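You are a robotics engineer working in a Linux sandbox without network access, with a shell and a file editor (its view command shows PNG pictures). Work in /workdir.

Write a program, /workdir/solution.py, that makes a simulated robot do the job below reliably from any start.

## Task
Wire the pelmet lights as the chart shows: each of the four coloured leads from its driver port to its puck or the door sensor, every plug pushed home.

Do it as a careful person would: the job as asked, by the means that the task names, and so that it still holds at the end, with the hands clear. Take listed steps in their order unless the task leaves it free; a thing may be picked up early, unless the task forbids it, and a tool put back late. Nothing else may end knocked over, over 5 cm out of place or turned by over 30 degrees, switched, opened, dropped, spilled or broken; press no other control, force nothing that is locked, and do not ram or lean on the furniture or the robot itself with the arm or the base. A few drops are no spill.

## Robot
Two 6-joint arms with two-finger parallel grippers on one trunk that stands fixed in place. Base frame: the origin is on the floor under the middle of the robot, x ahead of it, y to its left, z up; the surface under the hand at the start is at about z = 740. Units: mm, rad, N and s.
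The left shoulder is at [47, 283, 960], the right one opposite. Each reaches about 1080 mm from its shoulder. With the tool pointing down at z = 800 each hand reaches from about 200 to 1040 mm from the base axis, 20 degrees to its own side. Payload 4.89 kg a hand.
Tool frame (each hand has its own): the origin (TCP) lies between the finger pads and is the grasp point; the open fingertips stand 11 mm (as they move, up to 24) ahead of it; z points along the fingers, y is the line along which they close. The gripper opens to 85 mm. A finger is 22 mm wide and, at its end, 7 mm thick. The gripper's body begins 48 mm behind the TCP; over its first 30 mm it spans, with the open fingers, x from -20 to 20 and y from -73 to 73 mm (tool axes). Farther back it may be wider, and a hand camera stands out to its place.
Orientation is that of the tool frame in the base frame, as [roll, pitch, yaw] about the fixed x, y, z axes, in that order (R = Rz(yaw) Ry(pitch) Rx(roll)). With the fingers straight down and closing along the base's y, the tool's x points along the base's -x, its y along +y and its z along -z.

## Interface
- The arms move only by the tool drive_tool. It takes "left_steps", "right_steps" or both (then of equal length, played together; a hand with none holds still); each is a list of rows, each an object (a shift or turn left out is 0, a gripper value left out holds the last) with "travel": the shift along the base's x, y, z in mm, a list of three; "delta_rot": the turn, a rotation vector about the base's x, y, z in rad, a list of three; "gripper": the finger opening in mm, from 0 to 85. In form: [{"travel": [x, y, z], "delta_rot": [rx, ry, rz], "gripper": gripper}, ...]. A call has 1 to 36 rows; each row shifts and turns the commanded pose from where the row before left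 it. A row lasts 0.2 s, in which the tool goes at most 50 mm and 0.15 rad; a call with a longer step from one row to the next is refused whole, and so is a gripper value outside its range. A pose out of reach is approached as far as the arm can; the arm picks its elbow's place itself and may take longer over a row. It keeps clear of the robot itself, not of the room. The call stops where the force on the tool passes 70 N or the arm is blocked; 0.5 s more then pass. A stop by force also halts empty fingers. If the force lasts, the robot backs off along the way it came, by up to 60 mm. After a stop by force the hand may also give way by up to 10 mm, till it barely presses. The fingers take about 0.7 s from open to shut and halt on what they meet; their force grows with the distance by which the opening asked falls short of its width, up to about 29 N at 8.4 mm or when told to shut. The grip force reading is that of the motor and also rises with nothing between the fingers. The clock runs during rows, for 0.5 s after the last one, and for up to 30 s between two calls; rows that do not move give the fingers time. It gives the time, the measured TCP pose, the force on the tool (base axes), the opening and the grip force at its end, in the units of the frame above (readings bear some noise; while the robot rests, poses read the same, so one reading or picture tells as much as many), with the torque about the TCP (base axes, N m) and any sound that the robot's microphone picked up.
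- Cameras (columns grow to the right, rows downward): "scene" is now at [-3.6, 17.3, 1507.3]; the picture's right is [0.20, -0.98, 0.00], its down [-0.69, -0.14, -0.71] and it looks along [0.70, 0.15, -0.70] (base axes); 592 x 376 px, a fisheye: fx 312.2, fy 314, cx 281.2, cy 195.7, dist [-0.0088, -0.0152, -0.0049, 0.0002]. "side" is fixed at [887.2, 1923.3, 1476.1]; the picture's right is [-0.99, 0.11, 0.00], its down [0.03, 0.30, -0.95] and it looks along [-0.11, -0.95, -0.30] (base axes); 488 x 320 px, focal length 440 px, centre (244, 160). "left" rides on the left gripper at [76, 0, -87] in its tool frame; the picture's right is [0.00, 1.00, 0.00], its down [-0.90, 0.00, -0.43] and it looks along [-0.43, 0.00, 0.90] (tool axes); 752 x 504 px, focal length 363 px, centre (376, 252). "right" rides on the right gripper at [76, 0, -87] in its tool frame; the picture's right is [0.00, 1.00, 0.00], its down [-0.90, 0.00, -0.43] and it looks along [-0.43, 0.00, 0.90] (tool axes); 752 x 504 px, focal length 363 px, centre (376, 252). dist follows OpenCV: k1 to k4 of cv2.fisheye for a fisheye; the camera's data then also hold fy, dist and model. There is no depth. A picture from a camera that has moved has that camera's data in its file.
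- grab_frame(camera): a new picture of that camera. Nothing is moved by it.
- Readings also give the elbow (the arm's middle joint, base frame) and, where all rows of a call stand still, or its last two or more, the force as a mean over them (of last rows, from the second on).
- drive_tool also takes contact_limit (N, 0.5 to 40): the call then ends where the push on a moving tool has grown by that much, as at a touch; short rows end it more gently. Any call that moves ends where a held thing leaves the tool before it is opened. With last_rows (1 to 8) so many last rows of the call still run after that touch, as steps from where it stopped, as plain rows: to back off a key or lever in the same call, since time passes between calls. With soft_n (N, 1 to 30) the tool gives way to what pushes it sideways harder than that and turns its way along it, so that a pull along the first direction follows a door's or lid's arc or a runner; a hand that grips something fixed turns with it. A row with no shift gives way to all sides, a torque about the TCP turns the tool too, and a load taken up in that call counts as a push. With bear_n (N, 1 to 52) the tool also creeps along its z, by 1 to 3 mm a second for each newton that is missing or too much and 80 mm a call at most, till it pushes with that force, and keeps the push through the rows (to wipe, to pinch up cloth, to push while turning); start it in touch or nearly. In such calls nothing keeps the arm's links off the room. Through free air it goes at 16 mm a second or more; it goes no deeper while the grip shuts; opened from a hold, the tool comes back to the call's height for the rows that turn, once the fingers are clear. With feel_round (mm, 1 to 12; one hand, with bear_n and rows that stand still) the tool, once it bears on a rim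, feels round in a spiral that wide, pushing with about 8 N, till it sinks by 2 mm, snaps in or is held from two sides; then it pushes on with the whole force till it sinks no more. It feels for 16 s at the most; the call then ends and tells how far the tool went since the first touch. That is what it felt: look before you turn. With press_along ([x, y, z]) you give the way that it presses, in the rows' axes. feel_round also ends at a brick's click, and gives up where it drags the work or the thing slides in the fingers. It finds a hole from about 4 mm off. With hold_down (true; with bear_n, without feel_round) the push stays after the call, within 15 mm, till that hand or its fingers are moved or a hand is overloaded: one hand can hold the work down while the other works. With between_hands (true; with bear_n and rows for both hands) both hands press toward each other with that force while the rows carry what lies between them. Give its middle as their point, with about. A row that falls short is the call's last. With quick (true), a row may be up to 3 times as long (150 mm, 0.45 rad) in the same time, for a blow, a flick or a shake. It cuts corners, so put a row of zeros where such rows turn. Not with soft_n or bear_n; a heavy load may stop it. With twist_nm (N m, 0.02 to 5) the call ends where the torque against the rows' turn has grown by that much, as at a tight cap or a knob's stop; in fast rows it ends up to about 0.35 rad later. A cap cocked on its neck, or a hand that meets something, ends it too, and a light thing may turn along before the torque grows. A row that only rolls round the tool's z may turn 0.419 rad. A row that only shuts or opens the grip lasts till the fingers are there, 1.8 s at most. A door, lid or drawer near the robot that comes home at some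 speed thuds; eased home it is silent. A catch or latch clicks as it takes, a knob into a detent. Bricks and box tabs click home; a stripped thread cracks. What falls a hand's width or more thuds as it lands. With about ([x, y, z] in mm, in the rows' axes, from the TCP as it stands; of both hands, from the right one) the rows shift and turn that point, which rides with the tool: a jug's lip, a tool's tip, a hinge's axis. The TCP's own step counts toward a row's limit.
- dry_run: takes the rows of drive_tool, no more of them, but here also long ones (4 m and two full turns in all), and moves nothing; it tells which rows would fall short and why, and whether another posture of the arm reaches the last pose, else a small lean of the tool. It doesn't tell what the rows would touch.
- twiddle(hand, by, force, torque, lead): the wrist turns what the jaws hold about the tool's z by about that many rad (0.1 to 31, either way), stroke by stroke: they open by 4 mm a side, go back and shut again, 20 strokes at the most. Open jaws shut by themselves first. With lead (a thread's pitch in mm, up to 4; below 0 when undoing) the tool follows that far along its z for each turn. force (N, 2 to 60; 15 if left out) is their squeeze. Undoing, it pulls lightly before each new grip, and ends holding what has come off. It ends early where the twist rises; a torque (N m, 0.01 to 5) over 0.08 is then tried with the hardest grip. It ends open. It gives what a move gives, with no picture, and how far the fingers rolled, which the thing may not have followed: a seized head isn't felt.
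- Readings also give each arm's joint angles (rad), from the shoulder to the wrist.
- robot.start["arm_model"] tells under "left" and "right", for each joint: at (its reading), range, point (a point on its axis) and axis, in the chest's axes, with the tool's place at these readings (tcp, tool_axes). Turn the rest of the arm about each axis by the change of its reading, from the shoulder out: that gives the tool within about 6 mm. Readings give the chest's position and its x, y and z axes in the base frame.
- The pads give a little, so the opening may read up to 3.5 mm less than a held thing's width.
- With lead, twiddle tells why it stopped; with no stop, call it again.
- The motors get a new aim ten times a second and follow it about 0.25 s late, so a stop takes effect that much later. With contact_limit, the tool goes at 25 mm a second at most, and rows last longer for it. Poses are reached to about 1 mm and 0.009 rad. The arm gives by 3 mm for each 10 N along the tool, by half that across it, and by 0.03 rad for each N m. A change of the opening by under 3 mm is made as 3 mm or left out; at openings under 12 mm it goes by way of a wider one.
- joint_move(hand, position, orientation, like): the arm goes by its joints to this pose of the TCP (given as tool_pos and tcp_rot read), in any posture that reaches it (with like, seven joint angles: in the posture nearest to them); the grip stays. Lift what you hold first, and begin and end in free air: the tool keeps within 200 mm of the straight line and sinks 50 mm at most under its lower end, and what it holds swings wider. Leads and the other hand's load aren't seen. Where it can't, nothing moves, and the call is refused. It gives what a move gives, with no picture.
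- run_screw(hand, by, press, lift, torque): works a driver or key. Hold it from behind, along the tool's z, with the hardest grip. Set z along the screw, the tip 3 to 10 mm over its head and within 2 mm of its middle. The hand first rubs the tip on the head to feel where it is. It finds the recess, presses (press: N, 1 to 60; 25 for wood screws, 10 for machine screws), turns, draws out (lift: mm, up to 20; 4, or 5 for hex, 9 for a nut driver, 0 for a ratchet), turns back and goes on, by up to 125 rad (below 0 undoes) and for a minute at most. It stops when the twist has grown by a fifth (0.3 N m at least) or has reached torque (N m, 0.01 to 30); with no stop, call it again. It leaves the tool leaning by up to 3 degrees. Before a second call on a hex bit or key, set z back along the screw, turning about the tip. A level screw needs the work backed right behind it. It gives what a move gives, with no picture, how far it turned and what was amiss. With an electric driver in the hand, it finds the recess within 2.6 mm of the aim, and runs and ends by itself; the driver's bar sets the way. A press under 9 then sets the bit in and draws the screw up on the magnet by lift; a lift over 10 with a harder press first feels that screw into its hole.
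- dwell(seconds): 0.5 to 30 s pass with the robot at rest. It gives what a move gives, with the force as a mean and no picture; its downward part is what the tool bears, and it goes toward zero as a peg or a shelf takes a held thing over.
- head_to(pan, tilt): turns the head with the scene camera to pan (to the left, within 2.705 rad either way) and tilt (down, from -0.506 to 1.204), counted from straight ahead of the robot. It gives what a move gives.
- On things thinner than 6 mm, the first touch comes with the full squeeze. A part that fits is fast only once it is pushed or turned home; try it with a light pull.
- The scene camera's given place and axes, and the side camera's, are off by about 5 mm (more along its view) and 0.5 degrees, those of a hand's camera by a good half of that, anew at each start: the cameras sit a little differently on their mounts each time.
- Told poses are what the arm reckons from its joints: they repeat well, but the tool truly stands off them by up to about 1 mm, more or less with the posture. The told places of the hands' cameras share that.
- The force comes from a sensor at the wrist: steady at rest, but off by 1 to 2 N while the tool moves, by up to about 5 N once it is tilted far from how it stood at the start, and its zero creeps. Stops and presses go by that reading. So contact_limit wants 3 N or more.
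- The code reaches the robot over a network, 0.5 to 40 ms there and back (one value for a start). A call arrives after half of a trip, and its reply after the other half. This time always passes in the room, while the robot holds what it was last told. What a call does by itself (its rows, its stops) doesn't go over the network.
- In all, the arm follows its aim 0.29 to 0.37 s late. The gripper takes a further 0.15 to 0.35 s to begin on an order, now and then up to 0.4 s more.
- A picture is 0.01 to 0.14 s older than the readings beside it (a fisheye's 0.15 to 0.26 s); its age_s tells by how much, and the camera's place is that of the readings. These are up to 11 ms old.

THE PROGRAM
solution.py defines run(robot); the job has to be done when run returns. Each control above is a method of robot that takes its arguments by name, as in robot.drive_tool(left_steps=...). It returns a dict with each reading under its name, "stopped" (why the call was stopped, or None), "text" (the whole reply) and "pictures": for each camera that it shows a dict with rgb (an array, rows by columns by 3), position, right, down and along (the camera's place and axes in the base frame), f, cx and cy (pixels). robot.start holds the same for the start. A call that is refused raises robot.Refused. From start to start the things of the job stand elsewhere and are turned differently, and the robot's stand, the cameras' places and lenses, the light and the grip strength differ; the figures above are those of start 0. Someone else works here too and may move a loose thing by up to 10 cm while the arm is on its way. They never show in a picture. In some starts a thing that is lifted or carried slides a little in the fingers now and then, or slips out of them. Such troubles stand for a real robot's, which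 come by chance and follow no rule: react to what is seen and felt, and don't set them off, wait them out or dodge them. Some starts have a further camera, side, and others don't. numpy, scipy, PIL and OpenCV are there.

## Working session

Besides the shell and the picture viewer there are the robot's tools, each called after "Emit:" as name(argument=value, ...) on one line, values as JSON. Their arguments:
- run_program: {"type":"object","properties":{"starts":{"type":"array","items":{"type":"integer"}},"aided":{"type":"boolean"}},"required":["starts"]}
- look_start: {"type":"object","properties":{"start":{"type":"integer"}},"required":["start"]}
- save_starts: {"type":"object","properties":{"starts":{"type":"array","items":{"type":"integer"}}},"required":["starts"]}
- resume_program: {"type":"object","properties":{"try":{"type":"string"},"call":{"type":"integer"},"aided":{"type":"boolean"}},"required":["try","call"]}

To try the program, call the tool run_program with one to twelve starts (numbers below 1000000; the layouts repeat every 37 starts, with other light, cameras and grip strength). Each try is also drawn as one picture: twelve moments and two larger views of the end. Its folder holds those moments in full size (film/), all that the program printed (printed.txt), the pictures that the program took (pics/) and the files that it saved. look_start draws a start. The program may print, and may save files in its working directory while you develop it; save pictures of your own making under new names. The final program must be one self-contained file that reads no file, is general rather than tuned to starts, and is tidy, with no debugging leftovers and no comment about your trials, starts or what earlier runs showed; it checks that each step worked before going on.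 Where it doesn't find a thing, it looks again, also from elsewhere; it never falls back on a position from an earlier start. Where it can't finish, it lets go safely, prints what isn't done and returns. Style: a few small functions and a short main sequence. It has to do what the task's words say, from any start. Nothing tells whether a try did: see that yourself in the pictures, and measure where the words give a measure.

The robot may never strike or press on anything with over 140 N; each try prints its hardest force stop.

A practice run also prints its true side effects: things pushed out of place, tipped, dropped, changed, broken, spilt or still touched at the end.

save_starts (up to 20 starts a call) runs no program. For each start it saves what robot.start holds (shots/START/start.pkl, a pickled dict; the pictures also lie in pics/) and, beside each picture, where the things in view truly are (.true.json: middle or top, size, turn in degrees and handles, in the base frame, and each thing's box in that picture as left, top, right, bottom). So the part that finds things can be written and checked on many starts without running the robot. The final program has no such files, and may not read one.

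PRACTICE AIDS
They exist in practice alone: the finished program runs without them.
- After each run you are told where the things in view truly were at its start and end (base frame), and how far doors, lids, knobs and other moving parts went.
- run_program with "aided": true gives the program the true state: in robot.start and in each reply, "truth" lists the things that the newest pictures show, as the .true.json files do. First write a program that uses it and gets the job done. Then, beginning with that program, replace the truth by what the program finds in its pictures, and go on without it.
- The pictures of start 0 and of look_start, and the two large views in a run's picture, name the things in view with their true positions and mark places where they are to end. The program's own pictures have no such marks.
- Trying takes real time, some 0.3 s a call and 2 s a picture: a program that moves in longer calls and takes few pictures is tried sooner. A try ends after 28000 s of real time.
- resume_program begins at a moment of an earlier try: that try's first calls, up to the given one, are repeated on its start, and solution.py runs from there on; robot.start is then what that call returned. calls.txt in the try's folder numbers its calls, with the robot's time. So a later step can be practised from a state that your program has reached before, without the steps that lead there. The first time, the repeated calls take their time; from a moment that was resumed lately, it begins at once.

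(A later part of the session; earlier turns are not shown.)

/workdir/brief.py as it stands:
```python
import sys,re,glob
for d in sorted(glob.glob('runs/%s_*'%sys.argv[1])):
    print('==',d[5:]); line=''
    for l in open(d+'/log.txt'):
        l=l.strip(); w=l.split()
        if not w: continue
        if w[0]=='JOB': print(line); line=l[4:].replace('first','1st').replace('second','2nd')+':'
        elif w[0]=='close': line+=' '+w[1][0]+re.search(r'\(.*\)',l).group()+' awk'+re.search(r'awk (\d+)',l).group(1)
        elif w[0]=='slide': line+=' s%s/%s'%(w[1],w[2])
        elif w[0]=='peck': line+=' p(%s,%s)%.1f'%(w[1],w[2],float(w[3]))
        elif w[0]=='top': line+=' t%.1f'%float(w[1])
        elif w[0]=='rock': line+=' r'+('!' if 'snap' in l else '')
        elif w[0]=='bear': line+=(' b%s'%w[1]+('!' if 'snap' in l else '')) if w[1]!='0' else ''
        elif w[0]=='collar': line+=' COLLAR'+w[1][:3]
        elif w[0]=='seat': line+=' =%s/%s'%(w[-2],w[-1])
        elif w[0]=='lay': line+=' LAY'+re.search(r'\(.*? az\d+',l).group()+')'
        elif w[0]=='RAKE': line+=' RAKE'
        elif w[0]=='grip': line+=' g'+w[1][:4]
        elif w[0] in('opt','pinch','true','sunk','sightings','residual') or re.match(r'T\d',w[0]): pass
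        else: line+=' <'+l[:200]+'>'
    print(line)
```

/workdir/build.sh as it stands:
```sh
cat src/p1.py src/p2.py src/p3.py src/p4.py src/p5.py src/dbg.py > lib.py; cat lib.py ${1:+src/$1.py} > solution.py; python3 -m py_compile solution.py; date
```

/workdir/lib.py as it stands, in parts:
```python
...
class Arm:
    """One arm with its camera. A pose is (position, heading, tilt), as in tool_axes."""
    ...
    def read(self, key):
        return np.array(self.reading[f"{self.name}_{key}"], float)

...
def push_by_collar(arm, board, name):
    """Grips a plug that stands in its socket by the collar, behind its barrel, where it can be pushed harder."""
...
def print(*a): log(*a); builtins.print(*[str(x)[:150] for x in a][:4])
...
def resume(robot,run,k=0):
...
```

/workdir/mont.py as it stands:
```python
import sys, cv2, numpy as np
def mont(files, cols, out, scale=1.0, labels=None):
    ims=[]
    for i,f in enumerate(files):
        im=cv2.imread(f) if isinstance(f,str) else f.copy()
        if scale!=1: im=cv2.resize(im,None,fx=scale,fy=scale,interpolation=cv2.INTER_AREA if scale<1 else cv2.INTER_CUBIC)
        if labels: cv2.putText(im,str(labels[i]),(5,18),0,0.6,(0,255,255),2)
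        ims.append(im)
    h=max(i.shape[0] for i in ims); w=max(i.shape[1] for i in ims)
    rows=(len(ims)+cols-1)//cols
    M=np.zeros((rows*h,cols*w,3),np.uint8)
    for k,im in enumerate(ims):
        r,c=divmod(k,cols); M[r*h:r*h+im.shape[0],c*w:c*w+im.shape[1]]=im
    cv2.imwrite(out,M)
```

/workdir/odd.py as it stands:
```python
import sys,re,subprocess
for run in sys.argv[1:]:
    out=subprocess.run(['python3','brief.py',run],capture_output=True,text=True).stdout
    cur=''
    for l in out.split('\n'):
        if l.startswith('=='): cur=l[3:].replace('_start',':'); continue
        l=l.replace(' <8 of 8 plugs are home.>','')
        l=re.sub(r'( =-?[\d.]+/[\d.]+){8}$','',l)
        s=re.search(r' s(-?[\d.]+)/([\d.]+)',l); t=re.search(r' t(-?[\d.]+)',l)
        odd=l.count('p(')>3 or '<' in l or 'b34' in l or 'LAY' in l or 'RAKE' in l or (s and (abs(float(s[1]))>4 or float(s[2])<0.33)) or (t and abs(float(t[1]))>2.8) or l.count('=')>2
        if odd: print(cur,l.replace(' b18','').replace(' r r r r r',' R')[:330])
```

Emit:
run_program(starts=[291,328,222,225,226,227,228,229,230,231,232,234])

```text
start 291: the program ran to its end; ended at 900 s after 548 calls; force stops 0; side effects: none; picture: runs/036_start291/film.png
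truly, at the start (base frame, mm): blue lighting lead middle [670.0, -371.0, 748.0]; blue lead plug middle [611.0, -214.0, 746.0], turned 20.0 degrees; blue lead plug middle [722.0, -528.0, 746.0], turned -160.0 degrees; green lighting lead middle [680.0, 131.0, 743.0]; green lead plug middle [657.0, -34.0, 746.0], turned 168.0 degrees; green lead plug middle [725.0, 291.0, 746.0], turned -12.0 degrees; black lighting lead middle [616.0, 150.0, 743.0]; black lead plug middle [602.0, -16.0, 746.0], turned 177.0 degrees; black lead plug middle [622.0, 316.0, 746.0], turned -3.0 degrees; red lighting lead middle [686.0, -255.0, 743.0]; red lead plug middle [695.0, -86.0, 746.0], turned -4.0 degrees; red lead plug middle [671.0, -422.0, 746.0], turned 175.0 degrees
truly, at the end (base frame, mm): blue lighting lead middle [750.0, 58.0, 842.0]; blue lead plug middle [753.0, -50.0, 800.0], turned -128.0 degrees; green lighting lead middle [776.0, -24.0, 848.0]; green lead plug middle [753.0, -90.0, 800.0], turned 167.0 degrees; green lead plug middle [724.0, 60.0, 791.0], turned 6.0 degrees; black lighting lead middle [779.0, -227.0, 837.0]; black lead plug middle [724.0, -280.0, 790.0], turned 173.0 degrees; black lead plug middle [754.0, -130.0, 800.0], turned -126.0 degrees; red lighting lead middle [760.0, -294.0, 839.0]; red lead plug middle [753.0, -170.0, 798.0], turned -146.0 degrees; red lead plug middle [724.0, -390.0, 788.0], turned 174.0 degrees
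8 of 8 plugs are home.

start 328: the program ran to its end; ended at 787 s after 450 calls; force stops 0; side effects: none; picture: runs/036_start328/film.png
truly, at the start (base frame, mm): blue lighting lead middle [670.0, -371.0, 748.0]; blue lead plug middle [611.0, -214.0, 746.0], turned 20.0 degrees; blue lead plug middle [722.0, -527.0, 746.0], turned -160.0 degrees; green lighting lead middle [679.0, 131.0, 743.0]; green lead plug middle [657.0, -34.0, 746.0], turned 168.0 degrees; green lead plug middle [725.0, 291.0, 746.0], turned -12.0 degrees; black lighting lead middle [616.0, 151.0, 743.0]; black lead plug middle [602.0, -16.0, 746.0], turned 177.0 degrees; black lead plug middle [622.0, 316.0, 746.0], turned -3.0 degrees; red lighting lead middle [686.0, -255.0, 743.0]; red lead plug middle [695.0, -85.0, 746.0], turned -4.0 degrees; red lead plug middle [671.0, -422.0, 746.0], turned 175.0 degrees
truly, at the end (base frame, mm): blue lighting lead middle [763.0, 69.0, 835.0]; blue lead plug middle [752.0, -50.0, 801.0], turned -52.0 degrees; green lighting lead middle [779.0, -22.0, 850.0]; green lead plug middle [754.0, -90.0, 801.0], turned 168.0 degrees; green lead plug middle [724.0, 60.0, 790.0], turned 8.0 degrees; black lighting lead middle [779.0, -226.0, 838.0]; black lead plug middle [724.0, -280.0, 790.0], turned 179.0 degrees; black lead plug middle [754.0, -129.0, 800.0], turned -129.0 degrees; red lighting lead middle [759.0, -293.0, 837.0]; red lead plug middle [753.0, -170.0, 798.0], turned -170.0 degrees; red lead plug middle [724.0, -390.0, 788.0], turned 176.0 degrees
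8 of 8 plugs are home.

start 222: the program ran to its end; ended at 701 s after 424 calls; force stops 0; side effects: none; picture: runs/036_start222/film.png
truly, at the start (base frame, mm): blue lighting lead middle [680.0, -327.0, 743.0]; blue lead plug middle [693.0, -161.0, 746.0], turned -6.0 degrees; blue lead plug middle [658.0, -491.0, 746.0], turned 174.0 degrees; green lighting lead middle [757.0, 164.0, 743.0]; green lead plug middle [762.0, -3.0, 746.0], turned -177.0 degrees; green lead plug middle [744.0, 329.0, 746.0], turned 3.0 degrees; black lighting lead middle [674.0, 140.0, 743.0]; black lead plug middle [692.0, -25.0, 746.0], turned -172.0 degrees; black lead plug middle [647.0, 304.0, 746.0], turned 8.0 degrees; red lighting lead middle [788.0, -342.0, 743.0]; red lead plug middle [743.0, -178.0, 746.0], turned 21.0 degrees
truly, at the end (base frame, mm): blue lighting lead middle [859.0, 103.0, 835.0]; blue lead plug middle [853.0, 0.0, 801.0], turned -177.0 degrees; green lighting lead middle [880.0, 25.0, 834.0]; green lead plug middle [853.0, -40.0, 800.0], turned -179.0 degrees; green lead plug middle [824.0, 110.0, 790.0], turned -131.0 degrees; black lighting lead middle [880.0, -143.0, 830.0]; black lead plug middle [824.0, -230.0, 790.0], turned -30.0 degrees; black lead plug middle [853.0, -80.0, 800.0], turned 0.0 degrees; red lighting lead middle [862.0, -223.0, 846.0]; red lead plug middle [853.0, -120.0, 798.0], turned 14.0 degrees
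8 of 8 plugs are home.

start 225: the program ran to its end; ended at 777 s after 468 calls; force stops 0; side effects: none; picture: runs/036_start225/film.png
truly, at the start (base frame, mm): blue lighting lead middle [594.0, -242.0, 743.0]; blue lead plug middle [569.0, -77.0, 746.0], turned 7.0 degrees; blue lead plug middle [611.0, -407.0, 746.0], turned -173.0 degrees; green lighting lead middle [643.0, 262.0, 743.0]; green lead plug middle [651.0, 96.0, 746.0], turned -176.0 degrees; green lead plug middle [627.0, 427.0, 746.0], turned 4.0 degrees; black lighting lead middle [687.0, 126.0, 744.0]; black lead plug middle [692.0, -41.0, 746.0], turned 0.0 degrees; black lead plug middle [694.0, 291.0, 746.0], turned 179.0 degrees; red lighting lead middle [686.0, -290.0, 743.0]; red lead plug middle [679.0, -121.0, 746.0], turned 1.0 degrees; red lead plug middle [686.0, -458.0, 746.0], turned -179.0 degrees
truly, at the end (base frame, mm): blue lighting lead middle [763.0, 173.0, 836.0]; blue lead plug middle [753.0, 50.0, 801.0], turned -58.0 degrees; green lighting lead middle [778.0, 107.0, 838.0]; green lead plug middle [754.0, 10.0, 800.0], turned -33.0 degrees; green lead plug middle [724.0, 160.0, 790.0], turned 2.0 degrees; black lighting lead middle [771.0, -107.0, 850.0]; black lead plug middle [724.0, -180.0, 790.0], turned -105.0 degrees; black lead plug middle [753.0, -30.0, 800.0], turned -11.0 degrees; red lighting lead middle [763.0, -192.0, 840.0]; red lead plug middle [753.0, -70.0, 798.0], turned -138.0 degrees; red lead plug middle [724.0, -290.0, 788.0], turned 172.0 degrees
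Setback: the fingers came down on something
8 of 8 plugs are home.

start 226: the program ran to its end; ended at 717 s after 430 calls; force stops 0; side effects: none; picture: runs/036_start226/film.png
truly, at the start (base frame, mm): blue lighting lead middle [717.0, -257.0, 743.0]; blue lead plug middle [698.0, -92.0, 746.0], turned 5.0 degrees; blue lead plug middle [728.0, -423.0, 746.0], turned -175.0 degrees; green lighting lead middle [828.0, 229.0, 743.0]; green lead plug middle [789.0, 67.0, 746.0], turned 166.0 degrees; green lead plug middle [869.0, 390.0, 746.0], turned -14.0 degrees; black lighting lead middle [749.0, 66.0, 743.0]; black lead plug middle [748.0, -101.0, 746.0], turned 179.0 degrees; black lead plug middle [753.0, 231.0, 746.0], turned -1.0 degrees; red lighting lead middle [772.0, -172.0, 743.0]; red lead plug middle [768.0, -3.0, 746.0], turned 0.0 degrees; red lead plug middle [768.0, -340.0, 746.0], turned -180.0 degrees
truly, at the end (base frame, mm): blue lighting lead middle [914.0, 102.0, 833.0]; blue lead plug middle [903.0, 0.0, 800.0], turned 178.0 degrees; green lighting lead middle [904.0, 22.0, 830.0]; green lead plug middle [903.0, -40.0, 800.0], turned 179.0 degrees; green lead plug middle [874.0, 110.0, 790.0], turned -123.0 degrees; black lighting lead middle [927.0, -149.0, 841.0]; black lead plug middle [874.0, -231.0, 790.0], turned -80.0 degrees; black lead plug middle [904.0, -80.0, 801.0], turned 3.0 degrees; red lighting lead middle [915.0, -241.0, 840.0]; red lead plug middle [903.0, -120.0, 798.0], turned -105.0 degrees
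8 of 8 plugs are home.

start 227: the program ran to its end; ended at 698 s after 402 calls; force stops 0; side effects: none; picture: runs/036_start227/film.png
truly, at the start (base frame, mm): blue lighting lead middle [673.0, -230.0, 743.0]; blue lead plug middle [683.0, -64.0, 746.0], turned -5.0 degrees; blue lead plug middle [656.0, -395.0, 746.0], turned 175.0 degrees; green lighting lead middle [745.0, 169.0, 743.0]; green lead plug middle [724.0, 5.0, 746.0], turned 174.0 degrees; green lead plug middle [757.0, 333.0, 746.0], turned -4.0 degrees; black lighting lead middle [675.0, 257.0, 745.0]; black lead plug middle [683.0, 92.0, 746.0], turned 7.0 degrees; black lead plug middle [699.0, 422.0, 746.0], turned 171.0 degrees; red lighting lead middle [781.0, -282.0, 743.0]; red lead plug middle [753.0, -115.0, 746.0], turned 13.0 degrees; red lead plug middle [827.0, -444.0, 746.0], turned -167.0 degrees
truly, at the end (base frame, mm): blue lighting lead middle [861.0, 151.0, 832.0]; blue lead plug middle [854.0, 50.0, 801.0], turned 176.0 degrees; green lighting lead middle [881.0, 73.0, 832.0]; green lead plug middle [854.0, 10.0, 800.0], turned 176.0 degrees; green lead plug middle [824.0, 160.0, 790.0], turned -126.0 degrees; black lighting lead middle [851.0, -84.0, 840.0]; black lead plug middle [825.0, -180.0, 790.0], turned -12.0 degrees; black lead plug middle [853.0, -30.0, 800.0], turned 170.0 degrees; red lighting lead middle [859.0, -176.0, 843.0]; red lead plug middle [853.0, -70.0, 799.0], turned 5.0 degrees
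8 of 8 plugs are home.

start 228: the program ran to its end; ended at 709 s after 419 calls; force stops 0; side effects: none; picture: runs/036_start228/film.png
truly, at the start (base frame, mm): blue lighting lead middle [786.0, -379.0, 743.0]; blue lead plug middle [781.0, -212.0, 746.0], turned 3.0 degrees; green lighting lead middle [762.0, 163.0, 746.0]; green lead plug middle [788.0, -1.0, 746.0], turned 4.0 degrees; green lead plug middle [734.0, 327.0, 746.0], turned -167.0 degrees; black lighting lead middle [747.0, 124.0, 743.0]; black lead plug middle [716.0, -39.0, 746.0], turned 172.0 degrees; black lead plug middle [765.0, 289.0, 746.0], turned -5.0 degrees; red lighting lead middle [734.0, -363.0, 743.0]; red lead plug middle [707.0, -196.0, 746.0], turned 8.0 degrees; red lead plug middle [752.0, -530.0, 746.0], turned -172.0 degrees
truly, at the end (base frame, mm): blue lighting lead middle [865.0, 56.0, 836.0]; blue lead plug middle [853.0, -50.0, 800.0], turned 176.0 degrees; green lighting lead middle [882.0, -8.0, 840.0]; green lead plug middle [854.0, -90.0, 801.0], turned 87.0 degrees; green lead plug middle [825.0, 60.0, 790.0], turned -169.0 degrees; black lighting lead middle [874.0, -227.0, 841.0]; black lead plug middle [824.0, -280.0, 790.0], turned -179.0 degrees; black lead plug middle [854.0, -130.0, 800.0], turned -124.0 degrees; red lighting lead middle [867.0, -290.0, 843.0]; red lead plug middle [853.0, -170.0, 798.0], turned -125.0 degrees
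8 of 8 plugs are home.

start 229: the program ran to its end; ended at 1293 s after 783 calls; force stops 1, the hardest at 70 N; side effects: none; picture: runs/036_start229/film.png
truly, at the start (base frame, mm): blue lighting lead middle [591.0, -96.0, 743.0]; blue lead plug middle [589.0, 70.0, 746.0], turned -1.0 degrees; blue lead plug middle [584.0, -262.0, 746.0], turned 179.0 degrees; green lighting lead middle [674.0, 327.0, 743.0]; green lead plug middle [643.0, 164.0, 746.0], turned 169.0 degrees; green lead plug middle [703.0, 491.0, 746.0], turned -10.0 degrees; black lighting lead middle [575.0, 277.0, 743.0]; black lead plug middle [558.0, 111.0, 746.0], turned 176.0 degrees; black lead plug middle [582.0, 442.0, 746.0], turned -4.0 degrees; red lighting lead middle [632.0, -99.0, 743.0]; red lead plug middle [632.0, 70.0, 746.0], turned -1.0 degrees; red lead plug middle [625.0, -267.0, 746.0], turned 179.0 degrees; lighting chart middle [1017.0, 157.0, 873.0], turned -77.0 degrees
truly, at the end (base frame, mm): blue lighting lead middle [766.0, 271.0, 836.0]; blue lead plug middle [754.0, 150.0, 800.0], turned -59.0 degrees; green lighting lead middle [781.0, 175.0, 837.0]; green lead plug middle [753.0, 110.0, 800.0], turned 179.0 degrees; green lead plug middle [725.0, 260.0, 790.0], turned -124.0 degrees; black lighting lead middle [773.0, -23.0, 843.0]; black lead plug middle [724.0, -81.0, 790.0], turned -174.0 degrees; black lead plug middle [753.0, 70.0, 800.0], turned -107.0 degrees; red lighting lead middle [764.0, -76.0, 843.0]; red lead plug middle [753.0, 30.0, 798.0], turned -17.0 degrees; red lead plug middle [724.0, -190.0, 788.0], turned -81.0 degrees
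Setback: stopped in row 2 (right hand): the force on the tool passed its limit at 70 N (the readings are from after the stop); the commanded pose is now the me
MOVE FAILED right from [724.1  31.4 818.1   3.1  -1. ]
Setback: the right hand did not get where it was sent
MOVE FAILED right from [724.1  31.9 818.2   3.1  -1. ]
Setback: the right hand did not get where it was sent
MOVE FAILED right from [722.3  32.2 808.1   3.1  -1. ]
Setback: the right hand did not get where it was sent
MOVE FAILED right from [722.8  33.  807.9   3.1  -1. ]
Setback: the right hand did not get where it was sent
Setback: stopped in row 10 (right hand): the held thing left the tool; the commanded pose is now the measured one
Not done: no red plug has clicked home in door port.
7 of 8 plugs are home.

start 230: the program ran to its end; ended at 744 s after 450 calls; force stops 0; side effects: none; picture: runs/036_start230/film.png
truly, at the start (base frame, mm): blue lighting lead middle [634.0, -217.0, 743.0]; blue lead plug middle [653.0, -52.0, 746.0], turned -8.0 degrees; blue lead plug middle [607.0, -381.0, 746.0], turned 172.0 degrees; green lighting lead middle [697.0, 231.0, 743.0]; green lead plug middle [669.0, 66.0, 746.0], turned 172.0 degrees; green lead plug middle [716.0, 395.0, 746.0], turned -8.0 degrees; black lighting lead middle [641.0, 210.0, 743.0]; black lead plug middle [621.0, 44.0, 746.0], turned 175.0 degrees; black lead plug middle [652.0, 375.0, 746.0], turned -5.0 degrees; red lighting lead middle [746.0, -300.0, 743.0]; red lead plug middle [737.0, -131.0, 746.0], turned 7.0 degrees; red lead plug middle [779.0, -465.0, 746.0], turned -173.0 degrees
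truly, at the end (base frame, mm): blue lighting lead middle [812.0, 151.0, 834.0]; blue lead plug middle [804.0, 50.0, 801.0], turned 179.0 degrees; green lighting lead middle [832.0, 74.0, 833.0]; green lead plug middle [803.0, 9.0, 801.0], turned -175.0 degrees; green lead plug middle [775.0, 160.0, 790.0], turned -138.0 degrees; black lighting lead middle [827.0, -126.0, 845.0]; black lead plug middle [774.0, -180.0, 791.0], turned -177.0 degrees; black lead plug middle [803.0, -30.0, 800.0], turned -123.0 degrees; red lighting lead middle [812.0, -182.0, 848.0]; red lead plug middle [803.0, -70.0, 798.0], turned -29.0 degrees; red lead plug middle [774.0, -290.0, 788.0], turned 179.0 degrees
8 of 8 plugs are home.

start 231: the program ran to its end; ended at 669 s after 400 calls; force stops 0; side effects: none; picture: runs/036_start231/film.png
truly, at the start (base frame, mm): blue lighting lead middle [634.0, -296.0, 747.0]; blue lead plug middle [582.0, -138.0, 746.0], turned -160.0 degrees; blue lead plug middle [689.0, -453.0, 746.0], turned 16.0 degrees; green lighting lead middle [678.0, 190.0, 743.0]; green lead plug middle [676.0, 23.0, 746.0], turned -179.0 degrees; green lead plug middle [672.0, 355.0, 746.0], turned 1.0 degrees; black lighting lead middle [617.0, 127.0, 743.0]; black lead plug middle [594.0, -38.0, 746.0], turned 173.0 degrees; black lead plug middle [633.0, 292.0, 746.0], turned -7.0 degrees; red lighting lead middle [631.0, -249.0, 743.0]; red lead plug middle [660.0, -80.0, 746.0], turned -6.0 degrees; red lead plug middle [602.0, -416.0, 746.0], turned 175.0 degrees
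truly, at the end (base frame, mm): blue lighting lead middle [760.0, 113.0, 846.0]; blue lead plug middle [753.0, 0.0, 800.0], turned 88.0 degrees; green lighting lead middle [780.0, 33.0, 841.0]; green lead plug middle [753.0, -40.0, 801.0], turned 177.0 degrees; green lead plug middle [724.0, 110.0, 790.0], turned -48.0 degrees; black lighting lead middle [776.0, -176.0, 841.0]; black lead plug middle [724.0, -230.0, 790.0], turned -180.0 degrees; black lead plug middle [752.0, -80.0, 800.0], turned -125.0 degrees; red lighting lead middle [761.0, -243.0, 839.0]; red lead plug middle [753.0, -120.0, 798.0], turned -166.0 degrees; red lead plug middle [724.0, -340.0, 789.0], turned -176.0 degrees
8 of 8 plugs are home.

start 232: the program ran to its end; ended at 718 s after 443 calls; force stops 0; side effects: none; picture: runs/036_start232/film.png
truly, at the start (base frame, mm): blue lighting lead middle [793.0, -129.0, 743.0]; blue lead plug middle [740.0, 29.0, 746.0], turned 17.0 degrees; blue lead plug middle [838.0, -289.0, 746.0], turned -163.0 degrees; green lighting lead middle [816.0, 366.0, 743.0]; green lead plug middle [769.0, 208.0, 746.0], turned -171.0 degrees; green lead plug middle [881.0, 521.0, 746.0], turned -20.0 degrees; black lighting lead middle [777.0, 279.0, 743.0]; black lead plug middle [771.0, 112.0, 746.0], turned 179.0 degrees; black lead plug middle [775.0, 445.0, 746.0], turned -1.0 degrees; red lighting lead middle [720.0, -44.0, 743.0]; red lead plug middle [711.0, 126.0, 746.0], turned 10.0 degrees; red lead plug middle [768.0, -206.0, 746.0], turned -170.0 degrees
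truly, at the end (base frame, mm): blue lighting lead middle [913.0, 254.0, 831.0]; blue lead plug middle [903.0, 150.0, 800.0], turned 169.0 degrees; green lighting lead middle [921.0, 168.0, 852.0]; green lead plug middle [903.0, 110.0, 801.0], turned -169.0 degrees; green lead plug middle [874.0, 260.0, 790.0], turned 5.0 degrees; black lighting lead middle [906.0, 12.0, 818.0]; black lead plug middle [874.0, -80.0, 791.0], turned -58.0 degrees; black lead plug middle [903.0, 70.0, 801.0], turned 9.0 degrees; red lighting lead middle [915.0, -78.0, 843.0]; red lead plug middle [903.0, 30.0, 798.0], turned 25.0 degrees; red lead plug middle [874.0, -190.0, 789.0], turned 173.0 degrees
MOVE FAILED left from [841.5 281.9 814.9   2.7  -0. ]
Setback: the left hand did not get where it was sent
MOVE FAILED left from [841.8 281.8 781.9   2.7  -0. ]
Setback: the left hand did not get where it was sent
8 of 8 plugs are home.

start 234: the program ran to its end; ended at 718 s after 449 calls; force stops 0; side effects: none; picture: runs/036_start234/film.png
truly, at the start (base frame, mm): blue lighting lead middle [767.0, -359.0, 743.0]; blue lead plug middle [712.0, -202.0, 746.0], turned 18.0 degrees; blue lead plug middle [815.0, -518.0, 746.0], turned -162.0 degrees; green lighting lead middle [813.0, 215.0, 743.0]; green lead plug middle [818.0, 49.0, 746.0], turned 179.0 degrees; green lead plug middle [799.0, 381.0, 746.0], turned 3.0 degrees; black lighting lead middle [810.0, 146.0, 744.0]; black lead plug middle [767.0, -17.0, 746.0], turned 169.0 degrees; black lead plug middle [834.0, 310.0, 746.0], turned -7.0 degrees; red lighting lead middle [835.0, -262.0, 743.0]; red lead plug middle [829.0, -94.0, 746.0], turned 2.0 degrees; red lead plug middle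 [839.0, -430.0, 746.0], turned -178.0 degrees
truly, at the end (base frame, mm): blue lighting lead middle [915.0, 104.0, 834.0]; blue lead plug middle [903.0, 0.0, 800.0], turned 178.0 degrees; green lighting lead middle [904.0, 22.0, 829.0]; green lead plug middle [903.0, -40.0, 800.0], turned -179.0 degrees; green lead plug middle [874.0, 109.0, 790.0], turned -129.0 degrees; black lighting lead middle [920.0, -181.0, 840.0]; black lead plug middle [874.0, -230.0, 791.0], turned 169.0 degrees; black lead plug middle [902.0, -80.0, 801.0], turned -143.0 degrees; red lighting lead middle [916.0, -240.0, 844.0]; red lead plug middle [903.0, -120.0, 798.0], turned -128.0 degrees
8 of 8 plugs are home.
```

```bash
cd /workdir; python3 odd.py 036 | cut -c1-260; python3 drag.py 036; echo; grep -v "^ *opt" runs/036_start229/log.txt | grep -n "" | sed -n '/JOB red/,$p' | cut -c1-300 | head -120
```

```text
036:222 black puck 3 2nd: r(-73.1,-210.9,6.1 az241 p0 m0.90) awk11 LAY(-100.0,-208.0,6.1 az210) g12.5
036:225 red door port 1st: r(-45.1,-112.5,6.1 az91 p0 m0.97) awk0 <Setback: the fingers came down on something>
036:225 black puck 3 1st: r(-32.1,-31.8,6.1 az272 p0 m0.70) awk300 LAY(-120.0,-51.8,6.1 az270) g3.30
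036:226 green port 2 1st: l(-85.6,127.5,5.9 az256 p0 m0.87) awk300 LAY(-120.0,47.5,5.9 az270) g12.4
036:227 red door sensor 2nd: r(-134.5,-259.4,6.8 az214 p0 m0.86) awk0 g12.0 t-3.0 p(0,0)-4.5! =0.75/0.92
036:229 red door port 1st: r(-92.5,-23.7,5.8 az90 p0 m0.92) awk0 g12.4 t1.4 p(0,0)-4.0 R =4.00/0.71 COLLAR6.4 b24 R b34 R b46 r <Setback: stopped in row 2 (right hand): the force on the tool passed its limit at 70 N (the readings are from after the stop); the 
036:229 black port 3 2nd: r(-77.8,29.8,5.8 az116 p0 m0.86) awk0 g12.4 t1.1 p(0,0)-2.3 R =2.75/0.83 COLLAR7.6 b24! =-0.25/0.92 =0.00/0.97 =0.25/0.94 =0.50/0.93 =0.00/0.88 =1.25/0.87 =-1.00/0.76 =0.00/0.92 COLLAR6.0 b24 R b34 R b46 b46 b46 R <MOVE FAILED right f
036:230 red door sensor 1st: r(7.4,-453.5,5.4 az278 p0 m0.98) awk0 g12.2 t-3.0 p(0,0)0.2 p(2,0)-0.1 p(-2,0)-0.1 p(4,0)-4.3 R =2.25/0.81 COLLAR3.6 b24! =0.50/0.93
036:232 red door port 2nd: r(-150.4,-38.4,10.5 az138 p-18 m0.96) awk0 g12.5 t-1.0 p(0,0)-4.0 R =4.25/0.85 COLLAR6.4 b24 R b34 r! =0.00/0.80
036:232 blue puck 1 2nd: l(-92.9,262.2,6.3 az119 p0 m0.92) awk25 LAY(-120.0,232.6,6.3 az157) g2.40 <MOVE FAILED left from [841.5 281.9 814.9   2.7  -0. ] via [[842.  281.3 766.5   2.7   0. ]] [True] at [841.3 281.8 781.9   2.7  -0. ] [ 0.   0.9  0.   1.2  2.1 
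036:234 red door sensor 1st: r(-33.1,-369.1,4.7 az272 p0 m0.98) awk0 g12.3 t-3.5 p(0,0)-4.2 r r r! =1.00/0.77
036:234 green port 2 1st: l(-58.3,102.1,4.7 az277 p0 m0.91) awk300 RAKE t1.9
036:291 red door sensor 1st: r(-52.6,-309.4,6.7 az266 p0 m0.87) awk94 LAY(-120.0,-329.4,6.7 az270) g3.20
036:291 red door sensor 1st: r(-124.2,-329.2,6.7 az271 p0 m0.86) awk79 LAY(-120.0,-379.2,6.7 az270) g2.40
036:291 blue puck 1 1st: r(-162.1,-259.9,6.7 az137 p0 m0.88) awk300 LAY(-160.0,-89.9,6.7 az90) g12.4
036:291 blue puck 1 1st: r(-156.2,-112.1,6.7 az124 p0 m0.88) awk300 LAY(-120.0,-32.1,6.7 az90) g12.0
036:291 blue puck 1 1st: l(-115.9,-58.1,6.7 az125 p0 m0.80) awk12 g12.4 t-0.1 p(0,0)-0.1 p(2,0)-0.4 p(-2,0)-0.4 p(4,0)-2.8 R =7.00/0.79 COLLAR3.6 b24 R b34 b34 r r! =1.75/0.88
036:328 red door sensor 1st: r(-53.2,-309.9,6.2 az267 p0 m0.89) awk97 LAY(-120.0,-329.9,6.2 az270) g3.30
036:328 blue puck 1 1st: r(-120.2,-121.1,6.2 az79 p0 m0.92) awk300 LAY(-140.0,-41.1,6.2 az90) g12.5
48 [(5, 2), (20, 2), (50, 2), (100, 2), (200, 2)]
313 036:232 2 blue (-36.7, -378.0) black 0
246 036:291 6 red (-127.9, -378.6) blue 327

4:JOB red door port first
5:close right red(-92.5,-23.7,5.8 az90 p0 m0.92) awk 0 room 1.48 [642.83 559.76]
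6:grip 12.40 [-0.3 -0.3  0.5] [-0.5  0.2 -1. ]
7:top 1.37 7.70
8:peck 0 0 -4.00 [-3.3 -3.2  4.8]
9:bear 18 819.20 11.50 
10:bear 18 818.20 15.80 
11:bear 18 817.80 17.60 
12:rock -0.04 816.60 19.30 
13:rock -0.04 815.50 18.60 
14:rock 0.13 817.80 16.20 
15:rock 0.06 818.70 16.10 
16:rock -0.12 816.00 15.80 
17:bear 0 816.30 -1.40 
18:sunk -11.00 False
19:seat door port 4.00 0.71
20:collar 6.40
21:bear 24 838.50 24.20 
22:rock -0.06 834.10 18.80 
23:rock -0.06 831.30 16.50 
24:rock 0.18 835.20 16.60 
25:rock 0.06 837.10 17.10 
26:rock -0.12 834.50 18.80 
27:bear 34 833.50 34.30 
28:rock -0.06 829.40 30.00 
29:rock -0.06 825.50 26.20 
30:rock 0.18 829.20 24.20 
31:rock 0.06 830.80 24.40 
32:rock -0.12 827.50 24.30 
33:bear 46 824.30 44.20 
34:rock -0.05 822.60 41.90 
35:Setback: stopped in row 2 (right hand): the force on the tool passed its limit at 70 N (the readings are from after the stop); the commanded pose is now the measured one
36:T190 [black(-142.1,353.1,5.8 az86 p0 m0.98) black(-166.0,21.2,5.8 az266 p0 m0.97) red(-75.4,-256.6,5.8 az246 p0 m0.95) green(-81.7,74.5,5.8 az260 p0 m0.92) blue(-134.4,-20.4,5.8 az89 p0 m0.91) green(-21.1,401.2,5.8 az79 p0 m0.89) blue(-140.1,-352.5,5.8 az269 p0 m0.88)]
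37:JOB red door sensor second
38:close right red(-75.2,-256.5,7.3 az246 p-6 m0.97) awk 0 room 3.93 [688.33 616.90]
39:grip 12.40 [-0.2  0.2  0.6] [0.5 1.  1.5]
40:top -2.13 6.40
41:peck 0 0 -4.30 [-2.5 -0.7  3.7]
42:bear 18 805.30 11.80 
43:bear 18 803.90 16.90 
44:rock -0.01 803.60 16.60 
45:rock -0.01 803.40 17.70 
46:rock 0.08 804.70 16.30 
47:rock 0.06 805.40 15.30 
48:rock -0.12 801.50 13.00 
49:bear 0 801.70 -4.80 
50:bear 0 801.60 1.80 
51:sunk -12.20 False
52:seat door sensor 2.25 0.84
53:collar 6.40
54:bear 24 824.60 24.00 snap
55:bear 0 826.10 -0.10 snap
56:seat door sensor 0.50 0.95
57:T281 [black(-166.1,21.0,5.8 az265 p0 m0.98) black(-142.0,352.7,5.8 az85 p0 m0.98) green(-81.6,74.3,5.8 az260 p0 m0.91) blue(-134.3,-20.3,5.8 az89 p0 m0.91) blue(-140.0,-352.7,5.8 az269 p0 m0.90) green(-21.2,400.9,5.8 az79 p0 m0.89)]
58:JOB green port 2 first
59:close left green(-81.3,74.4,5.8 az259 p0 m0.88) awk 0 room 1.48 [507.55 839.09]
60:grip 12.40 [-0.1  1.  -0.1] [0.2 0.9 1.1]
61:top 1.47 8.40
62:peck 0 0 -3.40 [2.1 0.6 5.3]
63:bear 18 812.90 10.80 snap
64:bear 0 813.20 -5.20 snap
65:sunk -9.20 True
66:seat port 2 0.50 0.92
67:T357 [black(-165.9,21.5,5.8 az265 p0 m0.98) black(-142.1,352.5,5.8 az86 p0 m0.97) green(-93.2,201.2,5.8 az126 p0 m0.92) blue(-134.4,-20.2,5.8 az89 p0 m0.89) blue(-139.9,-352.4,5.8 az269 p0 m0.89)]
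68:JOB green puck 2 second
69:close left green(-93.0,201.1,5.8 az127 p0 m0.89) awk 0 room 1.48 [588.91 778.46]
70:grip 12.00 [-0.2  0.3  0.4] [0.8 0.7 1.7]
71:top 0.37 10.70
72:peck 0 0 -2.50 [2.  0.4 9.8]
73:bear 18 806.50 16.70 
74:rock -0.02 805.90 17.70 
75:rock -0.02 805.60 16.70 
76:rock 0.09 807.00 14.90 
77:rock 0.06 808.00 15.30 
78:rock -0.12 805.70 14.20 
79:bear 0 806.10 -5.00 
80:bear 0 806.00 2.10 
81:bear 0 806.00 1.20 
82:sunk -5.30 False
83:seat puck 2 4.00 0.85
84:collar 7.20
85:bear 24 825.00 23.50 snap
86:bear 0 825.60 -3.10 snap
87:seat puck 2 0.25 0.94
88:T445 [black(-142.2,352.3,5.8 az86 p0 m0.97) black(-166.1,20.9,5.8 az265 p0 m0.97) blue(-134.2,-20.5,5.8 az89 p0 m0.91) blue(-139.9,-352.7,5.8 az269 p0 m0.89)]
89:JOB blue puck 1 first
90:close left blue(-133.9,-20.1,5.8 az88 p0 m0.94) awk 0 room 1.48 [605.90 523.85]
91:grip 12.40 [0.8 0.3 0.3] [0.9 0.  0.6]
92:top -0.13 11.40
93:peck 0 0 -2.70 [ 2.3  0.  10.4]
94:bear 18 806.50 15.70 
95:bear 18 806.00 17.90 
96:rock -0.02 805.50 18.20 
97:rock -0.02 805.00 17.80 
98:rock 0.09 805.60 14.90 
99:rock 0.06 806.30 13.20 
100:rock -0.12 803.60 12.90 
101:bear 0 804.00 -4.70 
102:bear 0 803.80 2.60 
103:bear 0 803.90 -1.90 
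104:sunk -6.90 False
105:seat puck 1 2.00 0.95
106:collar 7.20
107:bear 24 825.40 27.00 snap
108:bear 24 825.40 21.40 snap
109:bear 0 826.10 -3.20 snap
110:seat puck 1 -0.50 0.91
111:T547 [black(-166.3,20.9,5.8 az265 p0 m0.98) black(-142.2,352.8,5.8 az86 p0 m0.98) blue(-81.3,82.2,5.8 az244 p0 m0.92)]
112:JOB blue port 1 second
113:close left blue(-80.6,82.3,5.8 az243 p0 m0.82) awk 0 room 1.48 [547.38 862.74]
114:grip 12.40 [0.3 0.3 0.3] [-0.2  0.5  0.6]
115:top 1.17 9.50
116:peck 0 0 -2.60 [ 2.5 -0.2  9.1]
117:bear 18 817.40 15.70 
118:bear 18 817.10 17.80 
119:rock -0.03 815.80 18.50 
120:rock -0.03 814.90 18.40 
121:rock 0.13 817.20 16.30 
122:rock 0.06 818.10 14.40 
123:rock -0.12 815.20 15.90 
```

```bash
cd /workdir; grep -v "^ *opt" runs/036_start232/log.txt | grep -B6 -A7 "MOVE FAILED" | cut -c1-330; echo; grep -v "^ *opt" runs/036_start225/log.txt | grep -B4 -A5 "came down" | cut -c1-300
```

```text
T332 [blue(-92.8,262.5,6.3 az119 p0 m0.91) black(-103.6,22.1,6.3 az268 p0 m0.85) green(-105.6,118.1,6.3 az251 p0 m0.84) green(7.5,432.7,8.0 az68 p-7 m0.82) black(-99.3,355.7,6.3 az88 p0 m0.69)]
JOB blue puck 1 second
close left blue(-92.9,262.2,6.3 az119 p0 m0.92) awk 25 room 1.95 [700.42 914.35]
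pinch [-47.7 175.2  24.8] 98.00
lay blue(-120.0,232.6,6.3 az157 p0 m0.00) 6.61
grip 2.40 [0.1 0.  0. ] [-0.4  0.2  0.9]
MOVE FAILED left from [841.5 281.9 814.9   2.7  -0. ] via [[842.  281.3 766.5   2.7   0. ]] [True] at [841.3 281.8 781.9   2.7  -0. ] [ 0.   0.9  0.   1.2  2.1  1.6 -0.5] [-14.5   1.6  30. ] None []
Setback: the left hand did not get where it was sent
MOVE FAILED left from [841.8 281.8 781.9   2.7  -0. ] via [[ 841.8  281.8 1000.     2.7   -0. ] [ 500.   520.  1070.     3.1    0. ]] [True True] at [ 500.   519.3 1054.7    3.1    0. ] [-0.5 -0.1  0.   1.9  1.8  1.6 -0.5] [ 0.2 -0.3  0.3] None []
Setback: the left hand did not get where it was sent
T376 [blue(-106.9,253.7,6.3 az135 p0 m0.89) black(-103.0,24.4,6.3 az269 p0 m0.85) green(-105.8,118.2,6.3 az250 p0 m0.84) green(8.0,433.5,8.4 az67 p-9 m0.82) black(-100.0,355.7,6.3 az89 p0 m0.76) black(18.8,-266.9,65.6 az335 p-74 m0.65) black(17.6,-283.5,89.4 az190 p41 m0.57)]
JOB blue puck 1 second
close left blue(-106.8,253.8,6.3 az135 p0 m0.80) awk 1 room 1.95 [717.40 937.26]
grip 12.50 [-0.2  0.3  0.2] [ 0.  -0.4  1.7]
top -1.36 8.40
peck 0 0 -3.50 [-1.8 -0.7  6.5]

residual 0.30
T73 [red(-44.9,-112.5,6.1 az90 p0 m0.98) red(-38.7,-446.4,6.1 az272 p0 m0.98) blue(-155.7,-67.0,6.1 az98 p0 m0.96) blue(-113.3,-396.9,6.1 az277 p0 m0.96) green(-72.9,106.5,6.1 az275 p0 m0.94) green(-96.5,437.8,6.1 az94 p0 m0.94) black(-32.3,-29.4,6.1 az271 p0 m0.81) black(-29.6,301.8,6.1 az89 p0 m0.
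JOB red door port first
close right red(-45.1,-112.5,6.1 az91 p0 m0.97) awk 0 room 1.02 [815.01 529.03]
Setback: the fingers came down on something
T117 [red(-45.3,-112.8,6.1 az91 p0 m0.99) red(-38.9,-445.7,6.1 az272 p0 m0.98) blue(-155.6,-67.4,6.1 az98 p0 m0.96) blue(-113.4,-396.2,6.1 az278 p0 m0.95) green(-72.7,106.2,6.1 az275 p0 m0.94) green(-96.3,438.3,6.1 az94 p0 m0.93) black(-31.9,-31.8,6.1 az271 p0 m0.80) black(-29.5,301.4,6.1 az89 p0 m0
JOB red door sensor first
close right red(-39.8,-445.5,6.1 az272 p0 m0.99) awk 0 room 1.77 [867.21 515.58]
grip 12.60 [-0.4 -0.2  0.6] [ 0.6 -0.1  1.6]
top -0.43 11.20
```

```bash
cd /workdir; grep -v "^ *opt" runs/036_start229/log.txt | grep -n "" | sed -n '/seat port 3/,$p' | grep -v "rock" | cut -c1-260 | tail -62; ls runs/036_start229/*seat*.jpg | tr '\n' ' '
```

```text
257:seat port 2 -0.25 0.83
258:seat door sensor 0.75 0.89
259:seat puck 3 -0.50 0.71
260:seat door port 0.00 0.83
261:collar 6.40
262:bear 24 837.00 23.70 
268:bear 34 831.50 32.10 
274:bear 46 824.50 40.20 
275:bear 46 816.70 34.90 
276:bear 46 815.70 44.90 
282:bear 0 807.90 -0.90 
283:MOVE FAILED right from [722.8  33.  807.9   3.1  -1. ] via [[682.8  33.1 822.9   3.1  -1. ]] [True] at [698.3  29.5 825.2   3.1  -1. ] [0.6 1.  0.  1.6 3.6 2.1 0.3] [-2.2 -3.9 -2.1] None []
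284:Setback: the right hand did not get where it was sent
285:seat puck 1 -0.25 0.95
286:seat puck 2 0.00 0.93
287:seat port 1 0.25 0.93
288:seat port 2 0.00 0.87
289:seat door sensor 1.00 0.92
290:seat puck 3 -0.75 0.79
291:seat door port 0.25 0.81
292:collar 6.00
293:bear 24 837.60 23.70 
299:bear 34 834.00 34.70 
305:bear 46 831.60 45.60 
311:bear 0 828.40 -0.10 
312:seat door port 0.50 0.91
313:collar 6.40
314:bear 24 836.30 24.30 
320:bear 34 833.20 33.90 
326:bear 46 826.20 38.80 
327:bear 46 816.60 31.80 
328:bear 46 815.30 43.50 
334:Setback: stopped in row 10 (right hand): the held thing left the tool; the commanded pose is now the measured one
335:seat puck 1 -0.25 0.96
336:seat puck 2 0.25 0.95
337:seat port 1 0.25 0.95
338:seat port 2 -0.50 0.83
339:seat door sensor 1.00 0.91
340:seat puck 3 -1.00 0.73
341:seat door port 0.00 0.79
342:collar 6.00
343:bear 24 837.00 22.90 
349:bear 34 833.70 35.30 
355:bear 46 831.50 45.70 
361:bear 0 828.00 2.40 
362:bear 0 828.40 0.40 
363:seat door port 0.50 0.92
364:collar 6.00
365:bear 24 836.80 24.20 
371:bear 34 833.60 35.10 
377:bear 46 831.30 46.10 
383:bear 0 827.70 2.90 
384:bear 0 828.20 0.60 
385:seat door port -0.25 0.83
386:collar 6.00
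387:bear 24 839.00 25.70 
393:bear 34 834.60 35.60 
399:bear 46 832.00 45.50 
405:bear 0 829.60 0.70 
406:seat port 3 -1.00 0.97
407:Not done: no red plug has clicked home in door port.
408:7 of 8 plugs are home.
runs/036_start229/s005_seat_0.jpg runs/036_start229/s010_seat_0.jpg runs/036_start229/s011_seat_0.jpg runs/036_start229/s016_seat_0.jpg runs/036_start229/s021_seat_0.jpg runs/036_start229/s022_seat_0.jpg runs/036_start229/s027_seat_0.jpg runs/036_start229/s028_seat_0.jpg runs/036_start229/s033_seat_0.jpg runs/036_start229/s034_seat_0.jpg runs/036_start229/s039_seat_0.jpg runs/036_start229/s044_seat_0.jpg runs/036_start229/s045_seat_0.jpg runs/036_start229/s046_seat_0.jpg runs/036_start229/s047_seat_0.jpg runs/036_start229/s048_seat_0.jpg runs/036_start229/s049_seat_0.jpg runs/036_start229/s050_seat_0.jpg runs/036_start229/s051_seat_0.jpg runs/036_start229/s052_seat_0.jpg runs/036_start229/s053_seat_0.jpg runs/036_start229/s054_seat_0.jpg runs/036_start229/s055_seat_0.jpg runs/036_start229/s056_seat_0.jpg runs/036_start229/s057_seat_0.jpg runs/036_start229/s058_seat_0.jpg runs/036_start229/s059_seat_0.jpg runs/036_start229/s060_seat_0.jpg runs/036_start229/s061_seat_0.jpg runs/036_start229/s062_seat_0.jpg runs/036_start229/s063_seat_0.jpg runs/036_start229/s064_seat_0.jpg runs/036_start229/s065_seat_0.jpg runs/036_start229/s066_seat_0.jpg runs/036_start229/s067_seat_0.jpg runs/036_start229/s068_seat_0.jpg runs/036_start229/s069_seat_0.jpg runs/036_start229/s070_seat_0.jpg runs/036_start229/s071_seat_0.jpg runs/036_start229/s072_seat_0.jpg runs/036_start229/s073_seat_0.jpg runs/036_start229/s074_seat_0.jpg runs/036_start229/s075_seat_0.jpg runs/036_start229/s076_seat_0.jpg runs/036_start229/s077_seat_0.jpg runs/036_start229/s078_seat_0.jpg runs/036_start229/s079_seat_0.jpg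 runs/036_start229/s080_seat_0.jpg runs/036_start229/s081_seat_0.jpg runs/036_start229/s082_seat_0.jpg runs/036_start229/s083_seat_0.jpg runs/036_start229/s084_seat_0.jpg runs/036_start229/s085_seat_0.jpg runs/036_start229/s086_seat_0.jpg runs/036_start229/s087_seat_0.jpg runs/036_start229/s088_seat_0.jpg runs/036_start229/s089_seat_0.jpg runs/036_start229/s090_seat_0.jpg runs/036_start229/s091_seat_0.jpg 
```

```bash
cd /workdir; sed -n 66,104p runs/036_start229/calls.txt | tr '\n' ';'; python3 - <<'E'
import glob
from mont import mont
a=sorted(glob.glob('runs/036_start225/s*down*.jpg'))[0]
b=[f for f in sorted(glob.glob('runs/036_start232/s*down_left*.jpg'))][:2]
c=['runs/036_start229/s004_down_right.jpg','runs/036_start229/s005_seat_0.jpg','runs/036_start229/s091_seat_0.jpg']
fs=[a,b[0],c[1],c[2]]; print(fs)
mont(fs,2,'viz/a.png',0.9,[f[5:] for f in fs])
E
```

```text
66 120.4 s drive_tool;67 121.6 s drive_tool;68 123.5 s drive_tool;69 125.0 s drive_tool;70 126.4 s drive_tool;71 127.3 s drive_tool;72 128.4 s drive_tool;73 129.6 s drive_tool;74 131.3 s drive_tool;75 132.5 s drive_tool;76 134.0 s drive_tool;77 135.8 s drive_tool;78 137.1 s drive_tool;79 138.6 s drive_tool;80 139.9 s drive_tool;81 139.9 s grab_frame;82 143.3 s drive_tool;83 144.6 s drive_tool;84 146.9 s drive_tool;85 148.1 s drive_tool;86 149.2 s drive_tool;87 151.1 s drive_tool;88 152.2 s drive_tool;89 153.8 s drive_tool;90 155.5 s drive_tool;91 156.6 s drive_tool;92 157.8 s drive_tool;93 159.7 s drive_tool;94 160.8 s drive_tool;95 162.3 s drive_tool;96 164.4 s drive_tool;97 165.6 s drive_tool;98 166.7 s drive_tool;99 168.9 s drive_tool;100 173.4 s drive_tool;101 175.8 s drive_tool;102 175.8 s grab_frame;103 177.6 s drive_tool;104 177.6 s grab_frame;['runs/036_start225/s004_down_right.jpg', 'runs/036_start232/s020_down_left.jpg',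 'runs/036_start229/s005_seat_0.jpg', 'runs/036_start229/s091_seat_0.jpg']
```

View /workdir/viz/a.png

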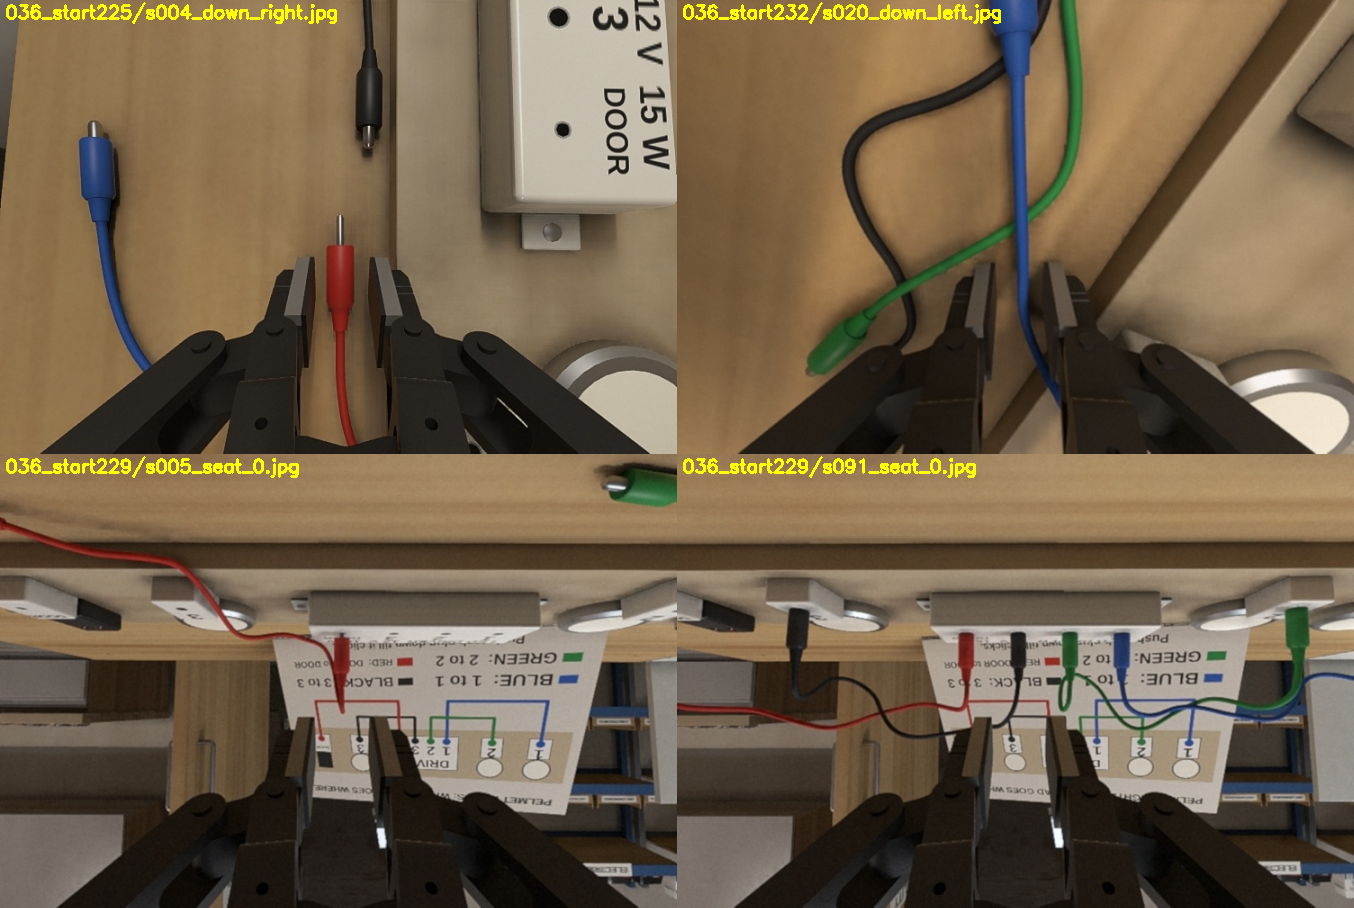

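```bash
cd /workdir; cat > src/exp9.py <<'E'


def run(robot):
    arms,board=resume(robot,'036_start229',2)
    arm=arms[1]; name='door port'; board.filled.add(name)
    drive=Arm.drive
    def d(self,rows,**k):
        try: drive(self,rows,**k)
        finally:
            r=robot.grab_frame(camera='right')
            t=[(t['centre'],t.get('tilt'),t.get('yaw')) for t in r.get('truth') or [] if t['name']=='red lead plug' and t['centre'][2]>780]
            builtins.print(self.position,self.read('ft_force'),float(self.read('opening')),repr(self.reading.get('heard')),t)
    Arm.drive=d
    try: push_by_collar(arm,board,name)
    except Trouble as t: builtins.print(str(t)[:90])
E
sh build.sh exp9
```

```text
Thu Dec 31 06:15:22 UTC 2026
```

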